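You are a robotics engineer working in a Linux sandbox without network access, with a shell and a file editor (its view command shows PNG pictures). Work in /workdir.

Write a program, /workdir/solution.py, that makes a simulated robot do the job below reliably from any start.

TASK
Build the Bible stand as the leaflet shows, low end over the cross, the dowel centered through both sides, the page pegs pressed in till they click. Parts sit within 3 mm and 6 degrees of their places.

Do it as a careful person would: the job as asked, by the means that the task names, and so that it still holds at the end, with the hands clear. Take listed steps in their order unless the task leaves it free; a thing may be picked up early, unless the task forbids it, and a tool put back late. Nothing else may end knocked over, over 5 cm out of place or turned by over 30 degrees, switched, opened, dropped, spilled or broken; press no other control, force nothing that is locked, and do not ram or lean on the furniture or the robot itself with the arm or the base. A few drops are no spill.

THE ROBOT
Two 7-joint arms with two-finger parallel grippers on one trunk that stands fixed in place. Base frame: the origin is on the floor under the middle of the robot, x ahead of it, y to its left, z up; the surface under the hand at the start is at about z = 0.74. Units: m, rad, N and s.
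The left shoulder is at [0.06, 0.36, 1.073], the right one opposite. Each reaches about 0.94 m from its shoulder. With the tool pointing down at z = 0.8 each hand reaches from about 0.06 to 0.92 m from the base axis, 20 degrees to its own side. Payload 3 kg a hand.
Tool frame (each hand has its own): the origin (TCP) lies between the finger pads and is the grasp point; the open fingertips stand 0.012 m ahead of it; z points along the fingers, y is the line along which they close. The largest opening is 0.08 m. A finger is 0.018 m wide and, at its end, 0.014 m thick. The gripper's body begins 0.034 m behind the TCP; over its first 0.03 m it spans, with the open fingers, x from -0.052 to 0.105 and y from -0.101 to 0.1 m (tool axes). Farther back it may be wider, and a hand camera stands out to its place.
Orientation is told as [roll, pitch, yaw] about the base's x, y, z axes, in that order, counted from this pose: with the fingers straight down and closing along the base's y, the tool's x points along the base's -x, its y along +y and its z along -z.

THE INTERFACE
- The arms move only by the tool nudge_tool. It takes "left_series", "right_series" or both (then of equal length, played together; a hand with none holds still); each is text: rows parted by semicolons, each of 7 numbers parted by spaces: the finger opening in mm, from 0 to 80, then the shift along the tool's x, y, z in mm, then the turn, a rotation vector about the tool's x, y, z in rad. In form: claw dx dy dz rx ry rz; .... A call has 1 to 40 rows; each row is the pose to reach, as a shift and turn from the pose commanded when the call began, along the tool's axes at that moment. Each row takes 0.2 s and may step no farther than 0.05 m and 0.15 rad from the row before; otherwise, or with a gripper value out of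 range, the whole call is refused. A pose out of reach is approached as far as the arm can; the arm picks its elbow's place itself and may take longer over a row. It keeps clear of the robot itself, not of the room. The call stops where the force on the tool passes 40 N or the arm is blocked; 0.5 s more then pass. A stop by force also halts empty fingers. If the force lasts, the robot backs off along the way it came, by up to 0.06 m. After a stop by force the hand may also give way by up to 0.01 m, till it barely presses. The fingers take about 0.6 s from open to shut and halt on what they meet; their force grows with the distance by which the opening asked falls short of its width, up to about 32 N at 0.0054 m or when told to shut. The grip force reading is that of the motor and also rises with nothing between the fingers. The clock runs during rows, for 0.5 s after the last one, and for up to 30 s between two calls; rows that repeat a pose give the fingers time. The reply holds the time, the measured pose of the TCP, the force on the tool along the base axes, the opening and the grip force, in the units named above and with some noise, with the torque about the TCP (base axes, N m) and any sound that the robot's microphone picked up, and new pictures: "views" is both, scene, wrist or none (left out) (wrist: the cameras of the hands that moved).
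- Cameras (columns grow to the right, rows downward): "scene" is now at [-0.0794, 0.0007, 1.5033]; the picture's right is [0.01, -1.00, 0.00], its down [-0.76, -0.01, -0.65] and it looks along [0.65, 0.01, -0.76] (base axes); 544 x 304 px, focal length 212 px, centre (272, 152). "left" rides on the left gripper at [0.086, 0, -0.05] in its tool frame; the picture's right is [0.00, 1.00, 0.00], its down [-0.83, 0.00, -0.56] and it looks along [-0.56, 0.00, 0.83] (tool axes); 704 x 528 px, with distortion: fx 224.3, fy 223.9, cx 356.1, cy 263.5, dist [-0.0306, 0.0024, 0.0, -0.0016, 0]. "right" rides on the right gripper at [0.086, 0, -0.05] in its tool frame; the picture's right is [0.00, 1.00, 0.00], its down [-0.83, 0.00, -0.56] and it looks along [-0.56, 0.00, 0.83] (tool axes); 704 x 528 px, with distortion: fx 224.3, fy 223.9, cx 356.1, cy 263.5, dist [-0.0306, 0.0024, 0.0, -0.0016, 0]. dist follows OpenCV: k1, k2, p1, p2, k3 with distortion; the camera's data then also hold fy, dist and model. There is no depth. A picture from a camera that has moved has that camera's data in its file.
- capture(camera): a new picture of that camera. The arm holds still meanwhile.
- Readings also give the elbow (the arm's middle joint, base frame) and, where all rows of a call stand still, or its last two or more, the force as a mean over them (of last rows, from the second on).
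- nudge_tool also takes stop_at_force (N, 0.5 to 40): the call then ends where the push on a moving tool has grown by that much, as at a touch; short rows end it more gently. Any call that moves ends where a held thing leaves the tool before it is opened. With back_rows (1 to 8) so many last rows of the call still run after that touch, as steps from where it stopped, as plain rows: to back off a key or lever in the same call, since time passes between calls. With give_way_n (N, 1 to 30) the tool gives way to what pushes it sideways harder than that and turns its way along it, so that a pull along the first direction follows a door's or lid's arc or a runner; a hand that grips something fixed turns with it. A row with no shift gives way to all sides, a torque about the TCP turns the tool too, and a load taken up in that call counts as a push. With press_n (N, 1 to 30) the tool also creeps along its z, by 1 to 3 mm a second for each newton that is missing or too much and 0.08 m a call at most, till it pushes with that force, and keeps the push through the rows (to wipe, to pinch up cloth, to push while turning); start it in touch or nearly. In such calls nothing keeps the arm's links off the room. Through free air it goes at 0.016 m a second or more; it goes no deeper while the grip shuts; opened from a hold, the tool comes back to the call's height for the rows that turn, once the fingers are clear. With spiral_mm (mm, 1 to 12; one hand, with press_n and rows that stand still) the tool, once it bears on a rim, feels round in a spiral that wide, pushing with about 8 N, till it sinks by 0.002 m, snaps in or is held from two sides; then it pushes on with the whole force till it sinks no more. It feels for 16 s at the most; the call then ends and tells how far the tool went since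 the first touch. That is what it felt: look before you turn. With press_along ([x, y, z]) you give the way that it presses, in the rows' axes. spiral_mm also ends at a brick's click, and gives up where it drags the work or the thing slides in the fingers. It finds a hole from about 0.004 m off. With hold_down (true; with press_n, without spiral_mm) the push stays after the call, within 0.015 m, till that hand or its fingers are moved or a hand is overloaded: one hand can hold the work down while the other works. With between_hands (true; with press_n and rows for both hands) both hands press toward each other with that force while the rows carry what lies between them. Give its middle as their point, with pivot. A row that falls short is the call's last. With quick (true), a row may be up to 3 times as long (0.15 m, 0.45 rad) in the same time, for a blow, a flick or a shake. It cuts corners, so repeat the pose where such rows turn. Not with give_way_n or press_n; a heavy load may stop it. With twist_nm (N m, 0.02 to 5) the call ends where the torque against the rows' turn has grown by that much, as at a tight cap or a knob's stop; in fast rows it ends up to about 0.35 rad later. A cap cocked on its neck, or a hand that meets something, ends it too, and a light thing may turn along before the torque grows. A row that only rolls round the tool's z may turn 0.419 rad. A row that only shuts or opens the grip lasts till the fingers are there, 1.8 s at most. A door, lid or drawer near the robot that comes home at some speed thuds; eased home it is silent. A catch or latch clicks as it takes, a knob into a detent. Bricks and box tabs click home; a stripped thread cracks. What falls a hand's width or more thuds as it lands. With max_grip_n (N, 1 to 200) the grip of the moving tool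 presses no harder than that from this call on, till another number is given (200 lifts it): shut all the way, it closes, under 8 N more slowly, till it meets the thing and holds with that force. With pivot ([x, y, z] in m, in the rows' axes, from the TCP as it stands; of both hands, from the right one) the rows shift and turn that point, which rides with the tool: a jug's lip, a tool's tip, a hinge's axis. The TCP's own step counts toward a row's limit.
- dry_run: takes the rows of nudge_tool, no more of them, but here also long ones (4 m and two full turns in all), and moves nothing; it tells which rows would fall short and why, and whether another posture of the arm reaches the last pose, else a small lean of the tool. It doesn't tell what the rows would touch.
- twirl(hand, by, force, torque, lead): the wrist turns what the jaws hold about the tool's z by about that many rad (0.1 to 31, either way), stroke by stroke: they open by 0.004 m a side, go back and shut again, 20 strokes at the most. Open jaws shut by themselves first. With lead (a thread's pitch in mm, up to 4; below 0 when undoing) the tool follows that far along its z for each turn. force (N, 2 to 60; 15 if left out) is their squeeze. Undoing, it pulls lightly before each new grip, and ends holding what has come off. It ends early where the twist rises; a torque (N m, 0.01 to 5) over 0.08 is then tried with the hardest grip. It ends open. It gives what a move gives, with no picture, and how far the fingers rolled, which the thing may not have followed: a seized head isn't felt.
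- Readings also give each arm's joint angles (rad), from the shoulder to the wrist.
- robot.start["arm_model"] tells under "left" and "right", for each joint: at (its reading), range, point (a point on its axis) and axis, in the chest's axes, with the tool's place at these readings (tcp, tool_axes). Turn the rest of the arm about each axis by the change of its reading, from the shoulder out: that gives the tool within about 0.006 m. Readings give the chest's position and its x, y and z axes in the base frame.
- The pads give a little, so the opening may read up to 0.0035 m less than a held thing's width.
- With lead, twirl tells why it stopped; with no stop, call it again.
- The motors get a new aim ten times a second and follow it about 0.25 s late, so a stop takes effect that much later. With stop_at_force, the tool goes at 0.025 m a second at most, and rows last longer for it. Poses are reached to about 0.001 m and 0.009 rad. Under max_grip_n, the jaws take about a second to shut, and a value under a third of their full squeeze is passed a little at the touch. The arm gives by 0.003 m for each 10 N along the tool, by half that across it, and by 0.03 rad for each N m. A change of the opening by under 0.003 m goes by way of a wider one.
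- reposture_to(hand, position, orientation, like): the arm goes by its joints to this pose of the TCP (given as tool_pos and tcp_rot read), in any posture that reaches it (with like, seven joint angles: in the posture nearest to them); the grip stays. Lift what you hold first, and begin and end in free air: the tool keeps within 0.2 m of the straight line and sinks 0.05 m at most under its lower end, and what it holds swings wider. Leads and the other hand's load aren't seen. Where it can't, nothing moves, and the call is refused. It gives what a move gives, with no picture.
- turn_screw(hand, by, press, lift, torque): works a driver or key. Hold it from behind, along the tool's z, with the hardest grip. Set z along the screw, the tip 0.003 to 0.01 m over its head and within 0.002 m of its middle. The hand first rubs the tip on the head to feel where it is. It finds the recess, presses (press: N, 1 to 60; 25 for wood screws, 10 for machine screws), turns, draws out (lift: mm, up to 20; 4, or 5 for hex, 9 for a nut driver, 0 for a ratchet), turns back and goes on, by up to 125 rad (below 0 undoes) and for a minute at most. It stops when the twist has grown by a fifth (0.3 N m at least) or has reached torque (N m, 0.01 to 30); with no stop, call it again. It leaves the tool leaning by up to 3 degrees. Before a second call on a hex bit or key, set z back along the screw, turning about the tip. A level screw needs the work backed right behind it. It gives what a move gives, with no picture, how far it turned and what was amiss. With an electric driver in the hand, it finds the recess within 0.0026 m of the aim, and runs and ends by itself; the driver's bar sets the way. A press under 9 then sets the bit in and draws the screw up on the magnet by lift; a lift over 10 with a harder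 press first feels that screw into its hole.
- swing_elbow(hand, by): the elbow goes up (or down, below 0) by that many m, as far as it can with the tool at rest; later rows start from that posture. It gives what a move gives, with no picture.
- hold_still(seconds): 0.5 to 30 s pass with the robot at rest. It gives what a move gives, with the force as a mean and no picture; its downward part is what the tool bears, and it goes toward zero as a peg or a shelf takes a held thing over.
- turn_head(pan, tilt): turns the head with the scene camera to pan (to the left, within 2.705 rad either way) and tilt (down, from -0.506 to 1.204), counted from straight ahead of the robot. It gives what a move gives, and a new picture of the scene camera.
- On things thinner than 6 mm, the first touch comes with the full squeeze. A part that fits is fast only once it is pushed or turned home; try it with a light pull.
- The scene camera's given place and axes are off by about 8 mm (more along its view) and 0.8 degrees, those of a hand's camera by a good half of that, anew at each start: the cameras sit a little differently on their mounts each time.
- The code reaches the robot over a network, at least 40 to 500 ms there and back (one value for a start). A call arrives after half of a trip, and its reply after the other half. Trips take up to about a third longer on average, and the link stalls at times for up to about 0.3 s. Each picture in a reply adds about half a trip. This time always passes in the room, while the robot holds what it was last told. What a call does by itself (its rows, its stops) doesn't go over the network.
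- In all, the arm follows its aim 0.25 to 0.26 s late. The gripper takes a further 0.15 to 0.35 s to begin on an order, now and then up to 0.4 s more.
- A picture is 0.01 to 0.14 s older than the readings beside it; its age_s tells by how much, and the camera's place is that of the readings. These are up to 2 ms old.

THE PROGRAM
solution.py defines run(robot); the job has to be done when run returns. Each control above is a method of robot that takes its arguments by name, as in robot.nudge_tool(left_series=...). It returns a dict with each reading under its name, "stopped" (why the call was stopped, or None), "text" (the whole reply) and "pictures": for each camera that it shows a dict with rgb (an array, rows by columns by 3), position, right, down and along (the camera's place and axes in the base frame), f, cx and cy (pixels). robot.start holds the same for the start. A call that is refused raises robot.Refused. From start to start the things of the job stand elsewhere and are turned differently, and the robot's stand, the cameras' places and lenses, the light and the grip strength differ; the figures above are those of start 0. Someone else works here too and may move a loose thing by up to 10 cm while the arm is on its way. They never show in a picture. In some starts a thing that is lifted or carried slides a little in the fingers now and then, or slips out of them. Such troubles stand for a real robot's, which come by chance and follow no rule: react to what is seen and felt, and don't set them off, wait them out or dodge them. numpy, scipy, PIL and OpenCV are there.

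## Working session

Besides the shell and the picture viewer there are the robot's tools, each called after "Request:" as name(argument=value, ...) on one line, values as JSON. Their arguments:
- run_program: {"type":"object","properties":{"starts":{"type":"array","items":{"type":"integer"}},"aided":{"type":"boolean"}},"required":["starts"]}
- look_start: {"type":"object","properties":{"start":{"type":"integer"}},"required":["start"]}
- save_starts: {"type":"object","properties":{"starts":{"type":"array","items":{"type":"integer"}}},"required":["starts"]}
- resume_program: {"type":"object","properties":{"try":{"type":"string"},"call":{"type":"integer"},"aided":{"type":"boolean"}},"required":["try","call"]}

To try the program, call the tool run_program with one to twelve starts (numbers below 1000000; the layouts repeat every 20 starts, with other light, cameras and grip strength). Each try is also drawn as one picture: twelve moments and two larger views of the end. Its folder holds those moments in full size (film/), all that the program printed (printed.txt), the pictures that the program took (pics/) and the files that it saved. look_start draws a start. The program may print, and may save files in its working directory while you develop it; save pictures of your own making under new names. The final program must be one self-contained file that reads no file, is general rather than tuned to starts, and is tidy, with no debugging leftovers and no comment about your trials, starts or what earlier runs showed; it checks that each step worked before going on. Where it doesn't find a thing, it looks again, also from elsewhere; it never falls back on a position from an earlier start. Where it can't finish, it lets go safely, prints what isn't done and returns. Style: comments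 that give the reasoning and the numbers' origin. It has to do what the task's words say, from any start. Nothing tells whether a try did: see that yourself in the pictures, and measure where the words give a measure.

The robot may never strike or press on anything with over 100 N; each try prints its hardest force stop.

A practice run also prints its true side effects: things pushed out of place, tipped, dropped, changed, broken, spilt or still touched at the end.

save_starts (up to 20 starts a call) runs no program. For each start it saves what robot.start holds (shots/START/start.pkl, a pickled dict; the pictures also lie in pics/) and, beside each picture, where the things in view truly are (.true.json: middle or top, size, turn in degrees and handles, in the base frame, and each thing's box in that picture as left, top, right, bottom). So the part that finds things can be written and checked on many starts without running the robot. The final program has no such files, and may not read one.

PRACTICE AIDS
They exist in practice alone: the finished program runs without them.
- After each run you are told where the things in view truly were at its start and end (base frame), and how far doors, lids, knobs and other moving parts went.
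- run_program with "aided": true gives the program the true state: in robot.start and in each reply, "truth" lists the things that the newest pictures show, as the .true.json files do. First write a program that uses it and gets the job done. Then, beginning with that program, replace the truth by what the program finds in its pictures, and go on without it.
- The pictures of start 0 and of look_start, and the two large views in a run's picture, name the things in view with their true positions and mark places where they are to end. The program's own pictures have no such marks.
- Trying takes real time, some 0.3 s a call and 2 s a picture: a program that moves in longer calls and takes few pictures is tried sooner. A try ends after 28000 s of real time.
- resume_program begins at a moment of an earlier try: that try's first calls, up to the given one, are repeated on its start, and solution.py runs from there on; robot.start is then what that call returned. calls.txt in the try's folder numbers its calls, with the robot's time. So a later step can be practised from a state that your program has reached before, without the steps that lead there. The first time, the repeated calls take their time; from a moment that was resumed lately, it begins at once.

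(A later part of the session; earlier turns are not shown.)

```bash
cd /workdir; cat src/f_world.py src/g_plan.py
```

```text
# --------------------------------------------------------------------------
# What is known of the table.
# --------------------------------------------------------------------------

PLINTH_TOP = TABLE + 22 * MM
FOUND, SURE = 0.45, 0.55    # edge support: a part in its true place gives 0.5 to 0.9, a wrong place seldom over 0.4
KIT = {PLINTH: 1, SIDE: 2, RAIL: 3, DOWEL: 1, LEDGE: 1, PEG: 2}
FLIPS = {PLINTH: [Z], RAIL: [X], LEDGE: [X], PEG: [X]}


class Seat:
    """Where a part belongs, in mm from the middle of the plinth's top."""

    def __init__(self, name, shape, position, axes=np.eye(4)):
        self.name, self.shape, self.pose = name, shape, shift(*np.array(position) * MM) @ axes


def bar_top(shape, x):
    return slope_top(x) - NOTCH_DEPTH - LAP + shape.height


ACROSS = turn(Z, -90 * DEG)
# In the leaflet's order. The rails go in from the lowest up, so that the hand never reaches down beside one.
# The hands hold the dowel along its x axis, which leans 12 degrees to keep them off the leaflet.
SEATS = ([Seat("right side", SIDE, (0, -SLOT_Y, 0)), Seat("left side", SIDE, (0, SLOT_Y, 0)),
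          Seat("dowel", DOWEL, HOLE, turn(Y, 78 * DEG) @ turn(X, -90 * DEG))] +
         [Seat(f"{name} rail", RAIL, (x, 0, bar_top(RAIL, x)), ACROSS) for name, x in zip(("low", "middle", "top"), NOTCHES[1:])] +
         [Seat("ledge", LEDGE, (NOTCHES[0], 0, bar_top(LEDGE, NOTCHES[0])), ACROSS)] +
         [Seat(f"{name} peg", PEG, (NOTCHES[0], y, bar_top(LEDGE, NOTCHES[0]))) for name, y in (("right", -PEG_Y), ("left", PEG_Y))])


def spread(x=0.0, y=0.0, z=0.0, rx=0.0, ry=0.0, rz=0.0):
    """Standard deviations, given in mm and degrees."""
    return np.maximum(np.r_[x * MM, y * MM, z * MM, rx * DEG, ry * DEG, rz * DEG], 1e-6)


def level(T):
    """The pose with its tilt taken out."""
    return shift(*T[:3, 3]) @ turn(Z, heading(T[:3, 0]))


def squeeze(room, want):
    """A cost that grows with the square of the missing room, so that scant room gets shared out evenly."""
    return 2 * max(0, want - room) ** 2 / want if room > -0.5 else np.inf


class World:
    def __init__(self):
        self.parts = []
        self.clutter, self.spots = np.zeros((0, 3)), []
        self.tried = []         # the tool's poses for the grasps made or tried so far

    @property
    def plinth(self):
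        return next((part for part in self.parts if part.shape is PLINTH), None)

    def mounted(self, shape=None):
        return [part for part in self.parts if part.seat and shape in (None, part.shape)]

    def loose(self, shape):
        return [part for part in self.parts if part.shape is shape and not part.seat]

    def missing(self, shape):
        return KIT[shape] - sum(part.shape is shape for part in self.parts)

    def candidates(self, shape):
        """The parts to choose from for a seat. One that has fallen onto the stand must go before any other can come."""
        over = [part for part in self.loose(shape) if (np.abs(apply(inv(self.plinth.pose), part.points())[:, :2]) < 0.08).all(1).any()]
        return over or self.loose(shape)

    def stand(self):
        return [self.plinth] + self.mounted()

    def empty_seats(self):
        return [seat for seat in SEATS if all(part.seat is not seat for part in self.parts)]

    def place_of(self, seat):
        """A seat's pose in the room. Once both sides stand, the rest goes by them."""
        frame, sides = self.plinth.pose, self.mounted(SIDE)
        if len(sides) == 2 and seat.shape is not SIDE:
            right, left = (side.pose[:3, 3] for side in sorted(sides, key=lambda side: side.seat.pose[1, 3]))
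            frame = shift(*(left + right) / 2) @ turn(Z, heading(left - right) - 90 * DEG)
        return frame @ seat.pose

    def sits(self, part, seat):
        """The task allows 3 mm and 6 degrees, less what the cameras may be off. A peg that has not clicked is 4 mm too high."""
        place, middle = self.place_of(seat), shift(*part.shape.middle)
        distance, angle = apart(part.twin(place) @ middle, place @ middle)
        return part.shape is seat.shape and distance < 2.3 * MM and angle < 5 * DEG

    def offset(self, part, seat):
        """Where a part is, in mm along the axes of a seat."""
        return apply(inv(self.place_of(seat)), part.pose[:3, 3]) / MM

    def engaged(self, part, seat):
        """Whether a part is so far in its seat that it stays there when let go."""
        if part.shape is not DOWEL:
            return np.linalg.norm(self.offset(part, seat)) < 9.2
        hole = apply(inv(part.pose) @ self.place_of(seat), -SLOT_Y * MM * Z) / MM
        return np.linalg.norm(hole[:2]) < 3 and abs(hole[2]) < 85

    # ---- Following parts that are known

    def blocks(self, without):
        """Edges within 2 mm of the table are lost in its shadows, so it counts as that much higher."""
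        table = block(-2000, 2000, -2000, 2000, 0, TABLE / MM + 2)
        return np.concatenate([part.blocks() for part in self.parts if part is not without] + [[table]])

    def fit(self, group, views, frame, deviations, start=np.eye(4), search=True):
        """Fits parts as one rigid body; `start` and the deviations are along the axes of `frame`. Nothing is moved yet."""
        sights = []
        for part in group:
            others, inside = self.blocks(part), start @ inv(frame) @ part.pose
            sights += [Sight(view, part.shape, lambda x, inside=inside: frame @ twist(x) @ inside, others) for view in views]
        fit = Fit(sights, deviations, search)
        fit.motion = frame @ twist(fit.x) @ start @ inv(frame)
        return fit

    def locate(self, group, views, frame, *ranges, starts=(np.eye(4),), least=FOUND):
        """Moves the parts to the best fit. A later range or start counts only if it fits clearly better, by 6 samples at least."""
        best = None
        for start, deviations in [(starts[0], each) for each in ranges] + [(each, ranges[-1]) for each in starts[1:]]:
            fit = self.fit(group, views, frame, deviations, start)
            if best is None or fit.support > best.support + max(0.025, 6 / (fit.count + 1)):
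                best = fit
        if best.support < least:
            raise Trouble(f"the {group[0].shape.name} is not where it was")
        for part in group:
            part.pose = best.motion @ part.pose

    def camera_error(self, views, parts, far):
        """The change of camera, common to the views, that fits them to the parts; about `far` mm at most."""
        sights = [Sight(view, part.shape, lambda x, T=part.pose: T, self.blocks(part), lambda x, T=view.eye: T @ twist(x))
                  for view in views for part in parts]
        return twist(Fit(sights, far * spread(1, 1, 1, 0.15, 0.15, 0.15), search=False).x)

    def see_resting(self, part, views):
        """A thing at rest keeps its height and tilt, and one picture would tell those badly."""
        frame = shift(*part.middle())
        self.locate([part], views, frame, spread(1.5, 1.5, 0.2, 0.1, 0.1, 0.7), spread(6, 6, 0.2, 0.1, 0.1, 3))

    def see_held(self, arm, views, *more):
        """Between the pads a part can slide and turn in their plane, and hardly otherwise; mostly it slides down.

        The fingers hide its clearest edges, and their width tells that it is there, so less support will do.
        """
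        ranges = [*more] + [spread(far, 0.3, far, 0.3, far, 0.3) for far in (1.5, 5)]
        down = unit(-arm.tool[2, :3] * [1, 0, 1])
        starts = [shift(*far * MM * down) for far in (0, 10, 20)] + [turn(Y, angle * DEG) for angle in (-12, 12)]
        self.locate([arm.part], views, arm.tool, *ranges, starts=starts, least=0.8 * FOUND)
        arm.grip = inv(arm.tool) @ arm.part.pose

    def see_stand(self, views):
        """Finds the stand, then sets each camera right by it, so that what is measured next is measured against it."""
        self.locate(self.stand(), views, self.plinth.pose, spread(1, 1, rz=0.4), spread(6, 6, rz=2.5))
        for view in views:
            view.eye = view.eye @ self.camera_error([view], self.stand(), 0.3)
        # Each side has 0.5 mm of play in its slot.
        for side in self.mounted(SIDE):
            side.pose = self.fit([side], views, side.pose, spread(0.3, 0.2), search=False).motion @ side.pose

    # ---- Finding parts

    def refit(self, part, views, far, along=0):
        """Fits a part in all six ways, by about `far` mm at its ends and `along` mm lengthwise; returns the support."""
        inside = part.shape.probes[0]
        if part.shape is PLINTH:
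            part.pose = level(shift(z=PLINTH_TOP - part.pose[2, 3]) @ part.pose)
            deviations = far * spread(1, 1, rz=0.6)
        else:
            deviations = far * MM / np.r_[1, 1, 1, part.shape.levers]
            deviations[inside.var(0).argmax()] += along * MM
        fit = self.fit([part], views, part.pose @ shift(*inside.mean(0)), deviations, search=far > 1)
        part.pose = fit.motion @ part.pose
        return fit.support

    def examine(self, shape, guess, volume, views, random):
        """The part that lies near a guess, or None."""
        part = Part(shape, guess)
        support = self.refit(part, views, 2.5)
        if support < 0.7 * FOUND:
            return None
        # Colours hardly tell a part from itself moved lengthwise, turned about, upside down or tipped; its edges do.
        middle, length = shift(*shape.middle), np.ptp(shape.points, axis=0).max() / MM
        flips = [middle @ turn(axis, np.pi) @ inv(middle) for axis in FLIPS.get(shape, [])]
        others = [part.pose @ flip for flip in [np.eye(4)] + flips]
        if support < SURE:
            others += [*volume.climb(shape, np.array(others * 12), random, leaning=True)[:3]]
        for other in [Part(shape, T) for T in others]:
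            better = self.refit(other, views, 2, 0.06 * length)
            if better > support:
                support, part = better, other
        inside, outside, _, height = volume.tally(shape, part.pose[None])
        # An end may hang over the table's edge. The top of a rail would pass for the dowel, but for the wood beside it.
        if support > FOUND and inside > 0.33 and height > -0.1 * length * MM and (shape is not DOWEL or outside < 0.3 * inside):
            return part
        return None

    def discover(self, shape, volume, views, random, leaning):
        """Adds what it finds of the missing parts of this shape, looking in their seats first."""
        wrong = []
        for attempt in range(3):
            if not self.missing(shape):
                return
            if attempt:
                guesses = volume.search(shape, random, wrong, leaning)[:5]
            else:
                guesses = [self.place_of(seat) for seat in SEATS if seat.shape is shape and self.plinth]
            for guess in guesses:
                if self.missing(shape) and volume.tally(shape, guess[None])[0] > 0.3:
                    part = self.examine(shape, guess, volume, views, random)
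                    if part:
                        self.parts.append(part)
                        volume.explain(part)
                    elif attempt:
                        wrong.append(guess)

    def review(self, views):
        """Forgets all but those parts of the stand that are still to be seen in their places."""
        if not self.plinth:
            self.parts = []
            return
        self.parts = self.stand()
        motion = self.fit(self.parts, views, self.plinth.pose, spread(6, 6, rz=3)).motion
        for part in self.parts:
            part.pose = motion @ part.pose
        self.parts = [part for part in self.parts if self.refit(part, views, 1.5, 2) > FOUND]

    def find_all(self, views):
        """Searches the table for the parts that are missing."""
        random = np.random.default_rng(len(views))
        for attempt in range(2):
            volume = Volume(views, self.blocks(None)[:-1])
            if not attempt:
                self.clutter, self.spots = volume.clutter(), volume.spots()
            for part in self.parts:
                volume.explain(part)
            for leaning, shape in product((False, True)[:attempt + 1], KIT):
                self.discover(shape, volume, views, random, leaning)
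            if not any(map(self.missing, KIT)):
                return

    def assign_seats(self):
        for part in self.parts:
            part.seat = None
        for seat, part in product(SEATS if self.plinth else [], self.parts):
            if self.sits(part, seat):
                part.seat = seat

    # ---- Room

    def crowding(self, body, want, without=()):
        """The cost of a body's having less than `want` mm of room."""
        if body.points()[:, 2].min() < TABLE - 0.5 * MM:
            return np.inf
        cost = sum(squeeze(body.gap(part) / MM, want) for part in self.parts if part not in without)
        # The clutter is known to a few cells only, and rather too large.
        room = clearance(apply(inv(body.pose), self.clutter[np.linalg.norm(self.clutter - body.middle(), axis=1) < 0.2]), body.shape.blocks)
        return cost + max(0, want - 4 - room / MM)


# --------------------------------------------------------------------------
# Choosing how to hold a part. Costs are counted like mm of missing room.
# --------------------------------------------------------------------------

BACK = 0.03             # the fingers come in along the tool's z from this far
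HALF_WAY = -46.0        # with the dowel's middle here, the hand at its tail is 3 mm from the side


class Grasp:
    """`held` is the tool's pose in the part's frame; `width` and `gap` are the mm between the pads and how much wider they open.

    `lean` tips the hand against the part; the closing fingers then tip the part too.
    """

    def __init__(self, cost, held, width, gap, lean=np.eye(4)):
        self.cost, self.held, self.tool = cost, held, lean @ held
        self.width, self.opening = width, width + gap


def both_ways(*angles):
    return [0] + [sign * angle for angle in angles for sign in (-1, 1)]


def by_edge(x, z, pitch, flip=0):
    """Across the thickness of a board."""
    return hand_pose((x * MM, 0, z * MM), pitch=pitch * DEG) @ turn(Z, flip * np.pi)


def by_width(x, z, width, thickness, rolls):
    """Grasps for a board that lies flat or nearly so: across `width`, the fingertips 1 mm short of its underside."""
    for face, flip, pitch, roll in product((-90, 90), (0, 1), both_ways(15, 30), rolls):
        sin, cos = abs(np.sin(roll * DEG)), np.cos(roll * DEG)
        depth = max(thickness / 2 - 1, (width * sin - thickness * cos) / 2 + 2) * MM - FINGER * abs(np.sin(pitch * DEG))
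        held = (shift(x * MM, 0, z * MM) @ turn(X, (face + roll) * DEG) @ hand_pose(-depth * Z, flip * np.pi, pitch * DEG) @
                shift(z=-FINGERTIP))
        for gap in (16, 8):
            yield abs(pitch) / 4 + abs(roll) / 3, held, width * cos + thickness * sin, gap


def side_grasps():
    # On a tooth of the sloped edge: best square to the slope and over the centre of weight, at x = 8.
    for x, depth, pitch, gap in product((8, 39, -38), (19, 9), (-31, -15, 0, -45), (9, 6)):
        yield Grasp(abs(x - 8) / 12 + (19 - depth) / 4 + abs(pitch + 31) / 8, by_edge(x, slope_top(x) - depth, pitch), 9, gap)
    # A side that leans on something may have any edge on top.
    edges = [(67, 20, 90), (67, 60, 90), (67, 100, 90), (-67, 18, -90), (-30, -5, 180), (30, -5, 180), (39, 95, -31), (-38, 49, -31)]
    for (x, z, pitch), extra, flip in product(edges, both_ways(25), (0, 1)):
        yield Grasp(8 + abs(extra) / 10, by_edge(x, z, pitch + extra, flip), 9, 12)
    # Only the low end fits between the fingers: one pad on the shoulder, one on the tip of the first tooth.
    for cost, *rest in by_width(-66, 21, 42, 9, both_ways(15)):
        yield Grasp(8 + cost, *rest)


def bar_grasps(bar):
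    # 8 mm off the middle the hand's rear box and its camera both pass the sides.
    foot = shift(z=-bar.height * MM)
    for x, depth, pitch, roll, gap in product((-8, -30, 30, -85, 85), (4, 1, -2), both_ways(15, 30), both_ways(5, 10, 15), (22, 16, 10, 6)):
        cost = abs(x + 8) / 15 + (4 - depth) / 2 + abs(pitch) / 6 + abs(roll) / 3 + abs(gap - 10) / 8
        yield Grasp(cost, by_edge(x, -depth, pitch), bar.thickness, gap, foot @ turn(X, roll * DEG) @ inv(foot))
    # Upside down or flat, it is held off its middle, which is left for the other hand, and clear of the notches.
    for x in (-45, 45, -85, 85, -20, 20):
        yield Grasp(12, by_edge(x, 4 - bar.height, 180), bar.thickness, 10)
        for cost, *rest in by_width(x, -bar.height / 2, bar.height, bar.thickness, both_ways(15, 30, 45)) if x < 0 else []:
            yield Grasp(4 + abs(x) / 30 + cost, *rest)


def dowel_grasps():
    # The fingertips stay 0.7 mm short of its underside, which keeps them off its rest and off the table.
    # Leaning back by 6 degrees, the hand's camera sees the far tip past the hand's body.
    for reach, tilt, gap in product((80, 45, 0, -45, -80), (-6, -16, -26, 4, 14, 24), (12, 7)):
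        tips = shift(4.3 * MM - FINGER * abs(np.sin(tilt * DEG))) @ hand_pose(-reach * MM * Z, pitch=(tilt - 90) * DEG)
        yield Grasp((80 - reach) / 20 + abs(tilt + 6) / 2, tips @ shift(z=-FINGERTIP), 10, gap)


def peg_grasps():
    for tilt, height, gap in product(both_ways(15, 30), (16, 20), (16, 8)):
        yield Grasp(abs(tilt) / 4 + (height - 16) / 2, hand_pose(height * MM * Z, pitch=tilt * DEG) @ shift(z=-GROOVE), 11.5, gap)
    # A lying peg is held in the pads' corners: the hand then leans as far one way at the table as the other way at the ledge.
    for (tilt, height), gap in product(((-45, 14), (-36, 13), (-54, 16), (-90, 21)), (16, 8)):
        held = hand_pose((5 * MM, 0, height * MM), pitch=tilt * DEG) @ shift(FINGER, 0, -FINGERTIP)
        yield Grasp(12 + abs(tilt + 45) / 6, held, 11.5, gap)


GRASPS = {SIDE: [*side_grasps()], RAIL: [*bar_grasps(RAIL)], LEDGE: [*bar_grasps(LEDGE)], DOWEL: [*dowel_grasps()], PEG: [*peg_grasps()]}


def cheapest(options, costs):
    """The least total of what costs(*option) yields, and that option. The sums grow only while they may still win."""
    options = list(options)
    heap = [(0.0, i, costs(*option)) for i, option in enumerate(options)]
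    while heap:
        total, i, rest = heapq.heappop(heap)
        more = next(rest, None)
        if more is None:
            return total, options[i]
        if more < np.inf:
            heapq.heappush(heap, (total + more, i, rest))
    return np.inf, None


def way_in(tool):
    """Over a grasp, before it, and at it."""
    return [shift(z=0.06) @ tool @ shift(z=-BACK), tool @ shift(z=-BACK), tool]


class Plan:
    """Ways to bring a part to one seat. With `ask`, the robot is asked whether its arms reach the poses."""

    def __init__(self, world, seat):
        self.world, self.seat, self.known = world, seat, {}

    def landing(self, arm, part, held, width, ask=False):
        """The cost of setting a part in when it is held like this, and the symmetry to turn it by."""
        world, place, dowel = self.world, self.world.place_of(self.seat), self.seat.shape is DOWEL

        def costs(symmetry):
            if dowel:
                way = [place @ shift(z=y * MM) @ held for y in (HALF_WAY, -90, -130, -170)]
            else:
                way = [shift(z=height) @ place @ symmetry @ held for height in (0, 0.025)]
            yield arm.strain(way[0]) + (np.inf if dowel and arm.sign > 0 else 0)
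            for tool in way + [way[0] @ shift(z=-BACK)]:
                yield world.crowding(hand(tool, width + 10), 3, [part])
            yield 0 if not ask or arm.reaches(*way[::-1]) else np.inf

        return cheapest(zip(part.shape.symmetries[:1 if dowel else None]), costs)

    def remembered(self, method, arm, part, grasp):
        key = method, arm, part, grasp.held.tobytes()
            self.known[key] = method(arm, part, grasp.held, grasp.width)[0]

    def meeting(self, giver, part, held, tool, ask):
        """Where the part is to be for a change of hands: each wrist on its own side, both hands leaning alike."""
        taker, tools = giver.other, np.array([held, tool])
        wrists = apply(held, -0.2 * Z) - apply(tool, -0.2 * Z)
        # Its z runs from the right wrist to the left one and its x down.
        pair = frame_of(tools[:, :3, 3].mean(0), giver.sign * wrists, tools[:, :3, 2].sum(0) + 0.01 * held[:3, 1])
        centre = np.maximum(self.world.plinth.pose[:3, 3] - 0.11 * X, [0.42, -1, 0])

        def costs(T):
            yield giver.strain(T @ held, 100) + taker.strain(T @ tool, 100) + 20 * (apply(T, pair[:3, 3])[2] - TABLE)
            for body in (Part(part.shape, T), hand(T @ held, 60), hand(T @ tool, 30), hand(T @ tool @ shift(z=-0.09), 30)):
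                yield self.world.crowding(body, 30, [part])
            yield 0 if not ask or giver.reaches(T @ held) and taker.reaches(T @ tool @ shift(z=-0.09), T @ tool) else np.inf

        places = [frame_of([*centre[:2], TABLE + height], apply(turn(Z, yaw * DEG), Y), apply(turn(Y, pitch * DEG), -Z)) @ inv(pair)
                  for height, yaw, pitch in product((0.17, 0.23, 0.29), both_ways(25, 50), both_ways(25))]
        return cheapest(zip(places), costs)

    def handover(self, giver, part, held, width, ask=False):
        """The cost of having the other hand take the part and set it in; its grasp, and the symmetry that goes with it."""
        def costs(grasp, symmetry):
            yield grasp.cost
            yield self.remembered(self.landing, giver.other, part, grasp)
            for back in (0, 0.02, 0.05):
                tool = symmetry @ grasp.held @ shift(z=-back)
                room = min(hand(held, width + 10).gap(hand(tool, grasp.opening)),
                           hand(held @ shift(z=-back), width + 10).gap(hand(symmetry @ grasp.held, grasp.opening))) / MM
                yield np.inf if room < 5 or part.gap(hand(part.pose @ tool, grasp.opening)) < 1.5 * MM else max(0, 15 - room) / 3
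            yield self.meeting(giver, part, held, symmetry @ grasp.held, ask)[0]

        grasps = [grasp for grasp in GRASPS[part.shape] if np.allclose(grasp.tool, grasp.held) and grasp.opening > grasp.width + 8]
        return cheapest(product(grasps if part.shape is not PEG else [], part.shape.symmetries), costs)

    def pick(self, parts, arms):
        """The part, arm and grasp to begin with, and which of the part's twin poses the grasp refers to."""
        world = self.world

        def costs(part, arm, grasp, place):
            # The nearer a part lies to the stand, the more it is in the way, and the harder to get at later.
            yield grasp.cost + 400 * np.linalg.norm((part.middle() - world.plinth.middle())[:2])
            way = way_in(place @ grasp.tool)
            yield arm.strain(way[-1])
            # A part that is still there was not got by the grasps that were tried on it.
            yield 10 * sum(np.less(apart(way[-1], tool), (15 * MM, 12 * DEG)).all() for tool in world.tried)
            yield 2.5 * squeeze(part.gap(hand(way[-1], grasp.opening)) / MM, 4)
            for tool, weight in zip(way[::-1], (2.5, 0.5, 0.5)):
                yield weight * world.crowding(hand(tool, grasp.opening), 4, [part])
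            landing = self.remembered(self.landing, arm, part, grasp)
            yield min(landing, 20)
            if landing > 20:
                # A change of hands, or failing that, a change of place on the table.
                yield min(self.remembered(self.handover, arm, part, grasp), landing - 20, 60)
            yield 0 if arm.reaches(*way) else np.inf

        options = [(part, arm, grasp, place) for part in parts for place in part.twins() for arm in arms for grasp in GRASPS[part.shape]]
        option = cheapest(options, costs)[1]
        if option is None:
            raise Trouble(f"there is no room to take a {self.seat.shape.name}")
        return option
```

```bash
cd /workdir; cat src/h_task.py; cat dev/hook.py; cat dev/build.sh dev/ed.py dev/tr.sh
```

```text
# --------------------------------------------------------------------------
# The job.
# --------------------------------------------------------------------------

# Where the left camera looks over the table from (x, y, z, yaw, elevation); mirrored for the right.
SURVEY = [(0.38, 0.26, 1.10, 0, 75), (0.48, 0.42, 1.02, -75, 55), (0.57, 0.24, 1.06, -90, 85),
          (0.31, 0.22, 1.00, -25, 52), (0.40, 0.04, 1.01, 0, 68), (0.54, -0.02, 1.03, 55, 62),
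          (0.34, 0.12, 1.04, 35, 80)]
# Where the free left camera watches a part go in from, in mm from the plinth; mirrored for the right.
BESIDE, IN_FRONT = (-165, 250, 190), (-250, 60, 175)
# If a part does not enter twice, the cameras are taken to be off, and it is tried 1 mm to each side.
NUDGES = [shift(x * MM, y * MM) for x, y in ((0, 0), (0, 0), (0, 1), (0, -1), (1, 0), (-1, 0))]
SLIDE = 0.02            # a part that slides farther than this in the 18 mm pads is out of them


def gates(shape):
    """The heights over its seat, in mm, at which a part first meets something, and where its lowest end is."""
    if shape is SIDE:
        return [TAB], -TAB
    if shape is PEG:
        return [PIN], -PIN
    # A bar's legs reach the side's upper tooth first, then the roofs of its notches do.
    tooth = NOTCH_DEPTH + 0.6 * (shape.thickness / 2 + 1)
    return [tooth + LAP, tooth], LAP - shape.height


class Job:
    def __init__(self, robot):
        self.robot, self.world = robot, World()
        self.arms = self.left, self.right = Arm(robot, "left"), Arm(robot, "right")
        self.left.other, self.right.other = self.right, self.left
        self.seat = SEATS[0]        # the one being worked on

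    # ---- Looking

    def survey(self):
        """Finds all parts and which of them sit in their seats. For a missing one it looks again, from farther out and in."""
        world, views = self.world, {arm: [] for arm in self.arms}
        for outward in (0, 0.11, -0.07):
            for arm in self.arms:
                arm.opening = 80
                for x, y, z, yaw, elevation in SURVEY:
                    arm.move(eye_pose(np.array([x, (y + outward) * arm.sign, z]), yaw * arm.sign * DEG, elevation * DEG), exact=False)
                    views[arm].append(arm.capture())
                arm.park()
                if not world.parts:
                    arm.remount(calibrate(views[arm]), views[arm])
            both = views[self.left] + views[self.right]
            if not outward:
                world.review(both)
            world.find_all(both)
            if not any(map(world.missing, KIT)):
                break
        if not world.plinth:
            raise Trouble("the plinth is not to be seen")
        # The parts' known sizes then take the cameras' errors from 1 mm down to 0.3 mm.
        for _ in range(2):
            for arm in self.arms:
                arm.remount(arm.mount @ world.camera_error(views[arm], world.parts, 1.0), views[arm])
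            for part in world.parts:
                world.refit(part, both, 1)
        world.assign_seats()

    def lookout(self, watcher, spot):
        """The tool's pose for a look at the stand. Leaning back by over 22 degrees, the wrist would come straight and flip."""
        eye, target = apply(self.world.plinth.pose, np.array([spot, (0, 0, 55)]) * [MM, watcher.sign * MM, MM])
        # Nearer to its shoulder, the elbow would reach its stop; lower, its own hand would hide the other.
        eye = np.maximum(eye, [min(0.36, 0.2 + 0.7 * abs(eye[1])), -1, watcher.other.tool[2, 3] + 0.05])
        return eye_pose(eye, heading(target - eye), LENS_ELEVATION - 22 * DEG)

    def watch(self, arm):
        """Finds the stand, and what this hand holds, in its own picture and in the other hand's."""
        watcher, views = arm.other, []
        watcher.opening = 80
        # The watcher stays where it leaves this hand 45 mm of room all the way down.
        for outward in range(50 * min(arm.hindered, 3), 200, 20):
            stay = self.lookout(watcher, BESIDE + outward * Y)
            if all(hand(stay, 80).gap(hand(shift(z=z) @ arm.tool, 20)) > 45 * MM for z in (0, -0.06)):
                break
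        for goal in [self.lookout(watcher, IN_FRONT)] * (self.seat.shape is DOWEL) + [stay]:
            if apart(watcher.tool, goal)[0] > 45 * MM:
                watcher.move(goal, exact=False)
                watcher.raise_elbow()
            views.append(watcher.capture())
        views.append(arm.capture())
        self.world.see_stand(views)
        if arm.part:
            self.world.see_held(arm, views)
        return views

    # ---- Taking and carrying

    def take(self, plan, parts, arms):
        """Closes a hand on one of the parts, after a look at it from 9 and from 3 cm."""
        if not parts:
            raise Trouble(f"no {plan.seat.shape.name} is to be seen")
        for arm in self.arms:
            arm.park()
        for _ in range(3):
            part, arm, grasp, place = plan.pick(parts, arms)
            part.pose, arm.opening = place, grasp.opening
            arm.travel(way_in(part.pose @ grasp.tool)[0])
            views = [arm.capture()]
            self.world.see_resting(part, views)
            # If it lies elsewhere than was thought, the room for the hand is worked out anew.
            if np.linalg.norm(part.middle() - apply(place, part.shape.middle)) < 2 * MM:
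                break
            parts, arms, grasp = [part], [arm], None
        if grasp is None:
            raise Trouble(f"the {part.shape.name} does not lie still")
        self.world.tried.append(part.pose @ grasp.tool)
        if arm.slide((way_in(part.pose @ grasp.tool)[1] - arm.tool)[:3, 3], 5 * MM, 5):
            raise Trouble(f"the hand met something on its way to the {part.shape.name}")
        self.world.see_resting(part, views + [arm.capture()])
        self.grab(arm, part, grasp)
        return arm

    def grab(self, arm, part, grasp):
        tool = part.pose @ grasp.tool
        arm.settle(tool @ shift(z=-BACK), way=tool[:3, 2], tolerance=0.6 * MM)
        if not arm.slide(tool[:3, 3] - arm.tool[:3, 3], 4 * MM, 3):
            arm.settle(tool, way=0 * Z, tolerance=0.55 * MM)
        if apart(arm.tool, tool)[0] > 2.5 * MM:
            raise Trouble(f"the fingers do not get to the {part.shape.name}")
        arm.fingers(0)
        # The pads give by up to 3.5 mm, and a part held aslant may come straight.
        if not 0.85 * grasp.width - 3 < arm.width < 1.1 * grasp.width + 2:
            arm.fingers(max(grasp.opening, arm.width + 6))
            raise Trouble(f"the fingers missed the {part.shape.name}")
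        arm.hold(part, inv(grasp.held))

    def lift(self, arm):
        """Out of a holder or a seat. The heaviest part weighs 1 N, the plinth 4 N; one stop may be a push that ends."""
        if all(arm.slide(0.03 * Z, 6 * MM, 4) for _ in range(2)):
            name = arm.part.shape.name
            arm.release()
            raise Trouble(f"the {name} is caught")

    def carry(self, arm, goal):
        """High enough even if the part slides down in the fingers, and no higher, so that it would not fall far."""
        def crowding(tool):
            bodies = [hand(tool, arm.width)] + [Part(arm.part.shape, shift(z=-down) @ tool @ arm.grip) for down in (0, SLIDE)]
            return sum(self.world.crowding(body, 12, [arm.part]) for body in bodies)

        allowed = min(crowding(shift(z=SLIDE) @ goal), 5) + 0.5
        for height in np.arange(TABLE + 0.04, TABLE + 0.35, 0.02):
            if all(crowding(tool) < allowed for tool in path([raised(arm.tool, height), raised(goal, height)], 15 * MM)):
                break
        arm.move(raised(arm.tool, height), raised(goal, height), goal)

    def hand_over(self, giver, plan):
        """The other hand takes the part in the air, by a grasp that suits the seat."""
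        taker, part, held = giver.other, giver.part, inv(giver.grip)
        option = plan.handover(giver, part, held, giver.width, ask=True)[1]
        if option is None:
            raise Trouble(f"the {part.shape.name} cannot be set in as it is held")
        grasp, symmetry = option
        place, = plan.meeting(giver, part, held, symmetry @ grasp.held, ask=True)[1]
        self.carry(giver, place @ held)
        giver.hold(part, giver.grip @ symmetry)
        taker.opening, views = grasp.opening, [giver.capture()]
        for back in (0.09, BACK):
            taker.move(part.pose @ grasp.held @ shift(z=-back))
            views.append(taker.capture())
            self.world.see_held(giver, views, spread(3, 1.5, 3, 12, 3, 2))
        self.grab(taker, part, grasp)
        giver.release()
        giver.back_off(0.07)
        giver.park()
        return taker

    def fetch(self, plan):
        """Gets a part for the seat into a hand, held so that it can go in."""
        arm = self.take(plan, self.world.candidates(plan.seat.shape), self.arms)
        self.lift(arm)
        for last in (False, True):
            option = plan.landing(arm, arm.part, inv(arm.grip), arm.width, ask=True)[1]
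            if option:
                arm.hold(arm.part, arm.grip @ inv(option[0]))
                return arm
            if not last:
                arm = self.hand_over(arm, plan)
        raise Trouble(f"the {arm.name} hand does not get to the seat of the {plan.seat.name}")

    def put_down(self, arm):
        """Lays the held part on a free spot of the table. Its pose in the fingers may be in doubt, so it feels its way down."""
        self.lift(arm)
        part = arm.part

        def costs(tool):
            yield arm.strain(tool, 100) + 10 * apart(tool, arm.tool)[0]
            yield self.world.crowding(Part(part.shape, tool @ arm.grip), 30, [part])
            yield self.world.crowding(hand(tool, arm.width + 10), 30, [part])
            yield 0 if arm.reaches(tool) else np.inf

        foot = np.r_[part.middle()[:2], part.points()[:, 2].min() - 5 * MM]
        option = cheapest(zip(shift(*spot) @ turn(Z, yaw * DEG) @ shift(*-foot) @ arm.tool
                              for spot in self.world.spots for yaw in both_ways(45, 90)), costs)[1]
        if option:
            self.carry(arm, shift(z=0.05) @ option[0])
        arm.slide(Z * (TABLE - 3 * MM - part.points()[:, 2].min()), 2 * MM, 2)
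        arm.release()

    def clear_hands(self):
        """Wherever a step broke off: nothing stays in the hands, and they leave the table."""
        for arm in sorted(self.arms, key=lambda arm: -arm.opening):
            if arm.part and self.world.engaged(arm.part, self.seat):
                arm.release()
            elif arm.part:
                self.put_down(arm)
            if arm.opening < 80:
                arm.back_off()
            arm.park()

    # ---- Setting in

    def set_in(self, arm, plan):
        """Lowers the held part into its seat, lining it up anew 2 mm before each thing it could meet."""
        world, seat, part = self.world, plan.seat, arm.part
        heights, tip = gates(part.shape)

        def tool(height, nudge=np.eye(4)):
            return world.place_of(seat) @ nudge @ shift(z=height * MM) @ inv(arm.grip)

        self.carry(arm, tool(heights[0] + 10 + SLIDE / MM))
        self.watch(arm)
        for nudge in NUDGES:
            if plan.landing(arm, part, inv(arm.grip), arm.width)[1] is None:
                raise Trouble(f"the {part.shape.name} has slid too far in the fingers")
            start = min(world.offset(part, seat)[2] + 2.5, heights[0] + 2)
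            stops = [start] + [height + 2 for height in heights if height + 6 < start] + [-4]
            for above, below in zip(stops, stops[1:]):
                arm.settle(tool(above, nudge), apply(arm.grip, tip * MM * Z))
                if arm.slide(Z * (below - world.offset(part, seat)[2]) * MM, 1.5 * MM, 3 if part.shape is PEG else 5):
                    break
            self.watch(arm)
            # A peg's pin goes in by 2.5 mm before its catch bears.
            if world.offset(part, seat)[2] < (9.2 if part.shape is PEG else 2):
                return
        raise Trouble(f"the {seat.name} does not go in")

    def press(self, arm, seat):
        """Presses a peg ever harder till it clicks. The arm gives 0.3 mm for each N."""
        arm.clicked = False
        for force in (9, 15, 22, 30):
            arm.slide(-Z * (self.world.offset(arm.part, seat)[2] + 3 + 0.3 * force) * MM, 1 * MM, force)
            if arm.clicked:
                return
        raise Trouble(f"the {seat.name} does not click")

    def push(self, arm, seat, end):
        """Moves the held dowel along the holes' line till its middle is `end` mm from the stand's."""
        world, dowel, nudges = self.world, arm.part, iter(NUDGES)

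        def tool(y, nudge=np.eye(4)):
            return world.place_of(seat) @ nudge @ shift(z=y * MM) @ inv(arm.grip)

        for _ in range(6 + len(NUDGES)):
            self.watch(arm)
            at, way = world.offset(dowel, seat)[2], world.place_of(seat)[:3, 2]
            if abs(at - end) < (2.5 if end else 1):
                return
            # The plinth slides at 2 N, so a missed hole may not be felt: the tip goes in by 7 mm, then comes a look.
            face = next((y for y in (-SLOT_Y - 94.5, SLOT_Y - 94.5) if at < y + 4 < end), None)
            if face is not None:
                arm.settle(tool(face - 2.5, next(nudges, NUDGES[0])), apply(arm.grip, 80 * MM * Z), way, 0.5 * MM)
                at, goal = world.offset(dowel, seat)[2], face + 7.5
            else:
                goal = min(end, at + 60)
            # In a hole, a hand that did not give way would bind it.
            arm.slide(way * (goal - at) * MM, (4 if face is None else 1.5) * MM, 5, give_way_n=1)
        raise Trouble("the dowel does not go into its hole")

    def thread(self, plan):
        """The dowel is held by its tail for the first hole, then taken anew between the sides, nearer to its tip."""
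        world, seat, arm = self.world, plan.seat, self.right
        dowel = next((part for part in world.loose(DOWEL) if world.engaged(part, seat)), None)
        if dowel is None:
            dowel = self.fetch(plan).part
            self.carry(arm, world.place_of(seat) @ shift(z=(-SLOT_Y - 110) * MM) @ inv(arm.grip))
        elif world.offset(dowel, seat)[2] < HALF_WAY - 3:
            self.take(plan, [dowel], [arm])
        if arm.part:
            self.push(arm, seat, HALF_WAY)
        for _ in range(4):
            if arm.part:
                arm.release()
                arm.back_off(BACK)
            # Let go in one hole, it sags by 7 degrees.
            views, hole = self.watch(arm), world.place_of(seat) @ shift(z=-SLOT_Y * MM)
            world.locate([dowel], views, hole, spread(0.5, 0.5, 2, 0.5, 0.5), spread(0.5, 0.5, 2, 2, 5))
            dowel.pose, at = dowel.twin(hole), world.offset(dowel, seat)[2]
            # The hand's body and its camera, one on each side of the right side, leave it the stretch from y = -30 to -4.
            end = at + np.clip(-at, -26, 26)
            grasp = Grasp(0, hand_pose((-17 - (end - at) / 2 - at) * MM * Z, pitch=-90 * DEG) @ shift(z=-GROOVE), 10, 12)
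            arm.opening = grasp.opening
            if apart(arm.tool, dowel.pose @ grasp.held)[0] > 0.07:
                arm.travel(way_in(dowel.pose @ grasp.held)[0])
            self.grab(arm, dowel, grasp)
            self.push(arm, seat, end)
            if not end:
                return arm
        raise Trouble("the dowel does not come to the middle")

    def mount(self, seat):
        world, plan, self.seat = self.world, Plan(self.world, seat), seat
        if seat.shape is DOWEL:
            arm = self.thread(plan)
        else:
            arm = self.fetch(plan)
            self.set_in(arm, plan)
        if seat.shape is PEG:
            self.press(arm, seat)
        part = arm.part
        arm.release()
        arm.back_off()
        # Let go, it must be seen in its seat, which leaves it little play but along its way in.
        part.pose = world.place_of(seat)
        views = self.watch(arm)
        part.pose = world.place_of(seat)
        world.locate([part], views, part.pose, spread(0.5, 0.5, 2, 0.5, 0.8, 0.4))
        if not world.sits(part, seat):
            raise Trouble(f"the {seat.name} does not sit")
        part.pose, part.seat = world.place_of(seat), seat

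    def build(self):
        """After any trouble, and at the end, the whole table is looked over anew; the work goes on from what is seen."""
        troubles = []
        for _ in range(14):
            try:
                self.clear_hands()
                if troubles.count(self.seat) > 4:
                    break
                self.survey()
                if not self.world.empty_seats():
                    print("The stand is built.")
                    return
                for seat in self.world.empty_seats():
                    self.mount(seat)
            except (Trouble, self.robot.Refused) as trouble:
                print(f"At the {self.seat.name}: {trouble}.")
                troubles.append(self.seat)
        print("Not done: " + (", ".join(seat.name for seat in self.world.empty_seats()) or "the last check") + ".")


def run(robot):
    Job(robot).build()

# ======================= dev instrumentation =======================
import pickle, time, traceback, sys, glob, builtins
np.set_printoptions(suppress=True,linewidth=220,precision=2)
class Dev: cost={}; w0=time.time(); n=0; t=0; calls=0; save=True; last_truth=[]; truth={}; job=None; log=None; sups=[]; on_call=None; dry=0
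def log(*a):
    if Dev.log is None: Dev.log=open('log.txt','w')
    builtins.print(*a,file=Dev.log,flush=True)
def print(*a,**k): log('>>>',*a); builtins.print('#%d'%Dev.calls,*a)
def _note_truth(r):
    tr=r.get('truth')
    if isinstance(tr,dict): tr=tr.get('things',[]) if 'things' in tr else [t for v in tr.values() for t in (v['things'] if isinstance(v,dict) else v)]
    Dev.last_truth=tr or Dev.last_truth
class Spy:
    def __init__(s,r): s.r=r; s.start=r.start; s.Refused=r.Refused; _note_truth(r.start)
    def __getattr__(s,name):
        def f(**kw):
            if Dev.on_call: kw=Dev.on_call(name,kw) or kw
            w0=time.time(); t0=Dev.t; r=getattr(s.r,name)(**kw); c=Dev.cost.setdefault(name,[0,0,0]); c[0]+=1; c[1]+=time.time()-w0; c[2]+=r.get('t',t0)-t0; Dev.t=r.get('t',Dev.t); _note_truth(r)
            Dev.calls+=name!='dry_run' or DRY_COUNTS
            extra=[l for l in (r.get('text') or '').split('\n') if l and not l.startswith(('t:','left_','right_','chest','head','left joints','right joints','every row'))]
            extra=[l.replace('the force on the tool changed by as much as was asked; the commanded pose now lies on the row\'s line, as far along as the tool got','touch') for l in extra]
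            extra=[l for l in extra if not l.startswith('stops so far')]
            if name in('swing_elbow','reposture_to'): extra=[kw['hand']]+extra
            if any('out of reach' in l for l in extra) or name in('swing_elbow','reposture_to'): extra+=[h[0]+str(np.array(r[h+'_joint angles'])) for h in ('left','right')]
            if name!='capture' and extra: log('      #%d t=%.1f'%(Dev.calls,Dev.t),name[:3],' | '.join(l[:150] for l in extra))
            Dev.reply=r
            return r
        return f
DRY_COUNTS=True
def _fmt(T): return '%s %s'%(T[:3,3]*1e3,np.degrees(Rotation.from_matrix(T[:3,:3]).as_euler('xyz')))
def wrapm(cls,name,after=None,before=None):
    old=getattr(cls,name)
    def new(self,*a,**k):
        b=before(self,*a,**k) if before else None
        r=old(self,*a,**k)
        if after: after(self,r,b,*a,**k)
        return r
    setattr(cls,name,new)
def _F(a): return np.array(Dev.reply.get(a.name+'_mean force') or Dev.reply.get(a.name+'_wrist_force') or [0,0,0])
def _settled(self,r,b,goal,tip=(0,0,0),*a,**k):
    log('    settle #%d calls=%d miss'%(Dev.calls,Dev.calls-b),(apply(self.tool,tip)-apply(goal,tip))*1e3,untwist(inv(goal)@self.tool)[3:]*1e3)
wrapm(Arm,'settle',_settled,lambda *a,**k:Dev.calls)
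wrapm(Arm,'slide',lambda self,r,b,v,*a,**k:log('    slide #%d'%Dev.calls,self.name,'asked',np.array(v)*1e3,'went',(self.tool[:3,3]-b)*1e3,'stop',r,'F',_F(self),'w %.1f'%self.width),lambda self,*a,**k:self.tool[:3,3].copy())
wrapm(Arm,'fingers',lambda self,r,b,o,*a,**k:log('    fingers #%d'%Dev.calls,self.name,'%.0f'%o,'w %.1f'%self.width,'F',_F(self)))
wrapm(Arm,'move',lambda self,r,b,*g,**k:self.part and len(g)>1 and log('    carried #%d'%Dev.calls,self.name,'at %.2f'%g[0][2,3]))
def _parts(job): return [(p.shape.name,p.pose,p.seat and p.seat.name,[a.name for a in job.arms if a.part is p]) for p in job.world.parts]
def _captured(self,v,b):
    Dev.n+=1; v.n=Dev.n; v.hand=self.name; v.truth=Dev.last_truth
    if Dev.save:
        d=dict(png=cv2.imencode('.png',v.rgb)[1],nominal=v.nominal,eye=v.eye,blockers=v.blockers,focal=v.focal,centre=v.centre,dist=v.dist,hand=self.name,
               tools={a.name:a.tool for a in (self,self.other)},widths={a.name:a.width for a in (self,self.other)},call=Dev.calls,truth=Dev.last_truth,parts=_parts(Dev.job))
        pickle.dump(d,open('v_%03d.pkl'%Dev.n,'wb'))
wrapm(Arm,'capture',_captured)
wrapm(World,'fit',lambda self,fit,b,*a,**k:Dev.sups.append('%.2f'%fit.support))
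_loc=World.locate
def _locate(self,group,views,frame,*a,**k):
    Dev.sups=[]; ids=[v.n for v in views]; head='  locate #%d %s+%d v%s'%(Dev.calls,group[0].shape.name,len(group)-1,ids if len(ids)<5 else 'many'); T0=group[0].pose
    try: _loc(self,group,views,frame,*a,**k)
    except Trouble: log(head,'FAILED',Dev.sups); raise
    seat=Dev.job.seat; x=untwist(inv(frame)@group[0].pose@inv(T0)@frame)
    log(head,'sup','/'.join(Dev.sups),'x',x[:3]*1e3,np.degrees(x[3:6]),*(('seat',_fmt(inv(self.place_of(seat))@group[0].pose)) if group[0].shape is seat.shape else ('at',_fmt(group[0].pose))))
World.locate=_locate
def _picked(self,r,b,*a,**k):
    part,arm,g,place=r; T=place@g.tool
    log('  pick %.1fs'%(time.process_time()-b),arm.name,part.shape.name,'tcp',T[:3,3]*1e3,'ypr',np.degrees(hand_angles(T)),'held at',g.held[:3,3]*1e3,'cost %.1f open %.0f'%(g.cost,g.opening),'crowd %.1f'%self.world.crowding(hand(T,g.opening),4,[part]))
wrapm(Plan,'pick',_picked,lambda *a,**k:time.process_time())
for _n in ('hand_over','put_down'): wrapm(Job,_n,None,lambda self,*a,_n=_n,**k:print(_n))
wrapm(World,'refit',lambda self,r,b,part,*a,**k:setattr(part,'sup',r))
wrapm(World,'review',lambda self,r,b,views:log('  review',[(p.shape.name,'%.2f'%p.sup,p in self.parts) for p in b if hasattr(p,'sup')]),lambda self,views:self.stand() if self.plinth else [])
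def _found(self,r,b,views):
    Dev.views=views; log('  find_all v%d-%d %.0fs missing'%(min(v.n for v in views),max(v.n for v in views),time.process_time()-b),{s.name:self.missing(s) for s in KIT if self.missing(s)})
wrapm(World,'find_all',_found,lambda *a:time.process_time())
TN={'stand plinth':PLINTH,'sloped stand side':SIDE,'notched rail':RAIL,'book ledge':LEDGE,'long dowel':DOWEL,'page peg':PEG}
def _surveyed(self,r,b):
    w=self.world; tr={(t['name'],tuple(t['centre'])):t for v in Dev.views for t in v.truth if t['name'] in TN and 'centre' in t}; worst=0
    for p in w.parts:
        c=[(np.linalg.norm(p.middle()-t['centre'])*1e3,t['tilt']) for t in tr.values() if TN[t['name']] is p.shape]; e=min(c) if c else (-1,-1); worst=max(worst,e[0])
        log('   ',p.shape.name,'sup %.2f'%getattr(p,'sup',0),_fmt(p.pose),'truth err %.1f tilt %s'%e,*((p.seat.name,_fmt(inv(w.place_of(p.seat))@p.twin(w.place_of(p.seat)))) if p.seat else ()))
    if worst>2.5: print('SURVEY ERROR %.1f'%worst)
    Dev.final=list(tr.values())
wrapm(Job,'survey',_surveyed)
def verdict():
    T=getattr(Dev,'final',[]); pl=[t for t in T if t['name']=='stand plinth']
    if not pl: return 'no truth'
    F=shift(*pl[0]['centre'][:2],PLINTH_TOP)@Dev.job.world.plinth.pose@shift(*-Dev.job.world.plinth.pose[:3,:3].T@Dev.job.world.plinth.pose[:3,3]); out=[]
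    for s in SEATS:
        c=[np.linalg.norm(apply(F@s.pose,s.shape.middle)-t['centre'])*1e3 for t in T if TN[t['name']] is s.shape]; out.append(min(c) if c else 99)
    return ('GOOD ' if max(out)<2.6 else 'BAD ')+' '.join('%.1f'%x for x in out)
def save_state(job,tag):
    pickle.dump(dict(parts=_parts(job),clutter=job.world.clutter,spots=job.world.spots,calls=Dev.calls,n=Dev.n,arms={a.name:dict(opening=a.opening,mount=a.mount,offsets=a.offsets,grip=a.grip) for a in job.arms}),open('state_%04d.pkl'%Dev.calls,'wb'))
    log('== %s  (call %d, t=%.0f) wall %.0f cpu %.0f'%(tag,Dev.calls,Dev.t,time.time()-Dev.w0,time.process_time()))
wrapm(Job,'mount',None,lambda self,seat:save_state(self,seat.name))
wrapm(Job,'survey',None,lambda self:save_state(self,'survey'))
def load_state(job,f):
    d=pickle.load(open(f,'rb')); SH={s.name:s for s in KIT}; ST={s.name:s for s in SEATS}
    job.world.parts=[Part(SH[n],T) for n,T,s,h in d['parts']]; job.world.clutter=d['clutter']; job.world.spots=d['spots']; Dev.calls=d['calls']; Dev.n=d['n']
    for p,q in zip(job.world.parts,d['parts']): p.seat=ST.get(q[2])
    for a in job.arms: a.__dict__.update(d['arms'][a.name])
RESUME=[]; SKIP_SURVEY=False; STOP_AT=None
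def _stop(self,seat):
    if seat.name==STOP_AT: raise SystemError('stop')
wrapm(Job,'mount',None,_stop)
def run(robot):
    job=Dev.job=Job(Spy(robot))
    try:
        if robot.start['t']>1:
            import re
            def when(r): return float(re.search(r'call %d, t=(\d+)'%r[2],open('/workdir/runs/%03d_start%d/log.txt'%r[:2]).read())[1])
            r=min(RESUME,key=lambda r:abs(when(r)-robot.start['t'])); log('resumed',r)
            load_state(job,'/workdir/runs/%03d_start%d/state_%04d.pkl'%r)
            if SKIP_SURVEY:
                def once(): del job.survey
                job.survey=once
        job.build()
    except Exception: traceback.print_exc(file=sys.stdout,limit=-3)
    print(verdict(),'t=%.0f wall %.0f cpu %.0f pics %d'%(Dev.t,time.time()-Dev.w0,time.process_time(),Dev.n))
#!/bin/bash
cd /workdir; cat src/[a-z]_*.py "$@" > solution.py; python3 -m py_compile solution.py && wc -l solution.py
def sub(name, old, new, count=1):
    import glob
    p, = glob.glob('/workdir/src/%s_*.py' % name) if len(name) == 1 else [name]
    s = open(p).read()
    assert s.count(old) == count, (p, s.count(old), old[:80])
    open(p, 'w').write(s.replace(old, new))
def between(name, start, end, new):
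    import glob
    p, = glob.glob('/workdir/src/%s_*.py' % name) if len(name) == 1 else [name]
    s = open(p).read(); assert s.count(start) == 1, (s.count(start), start)
    i = s.index(start); j = s.index(end, i + 1)
    open(p, 'w').write(s[:i] + new + s[j:])
#!/bin/bash
# tr.sh rundir [lines before] [width]
grep -v "truth err" $1/log.txt | sed 's/ *| *stops so far: [0-9]*, the hardest at [0-9]* N//; s/stops so far: [0-9]*, the hardest at [0-9]* N *|* *//; s/ (1 is at the shoulder)//; s/approached as far as the arm can: //; s/; the commanded pose is now the measured one//; s/ (the readings are from after the stop)//' | grep -v " \(nud\|dry\|rep\) *$" | grep -B${2:-7} ">>> \(At\|SURVEY\)" | cut -c1-${3:-200}
```

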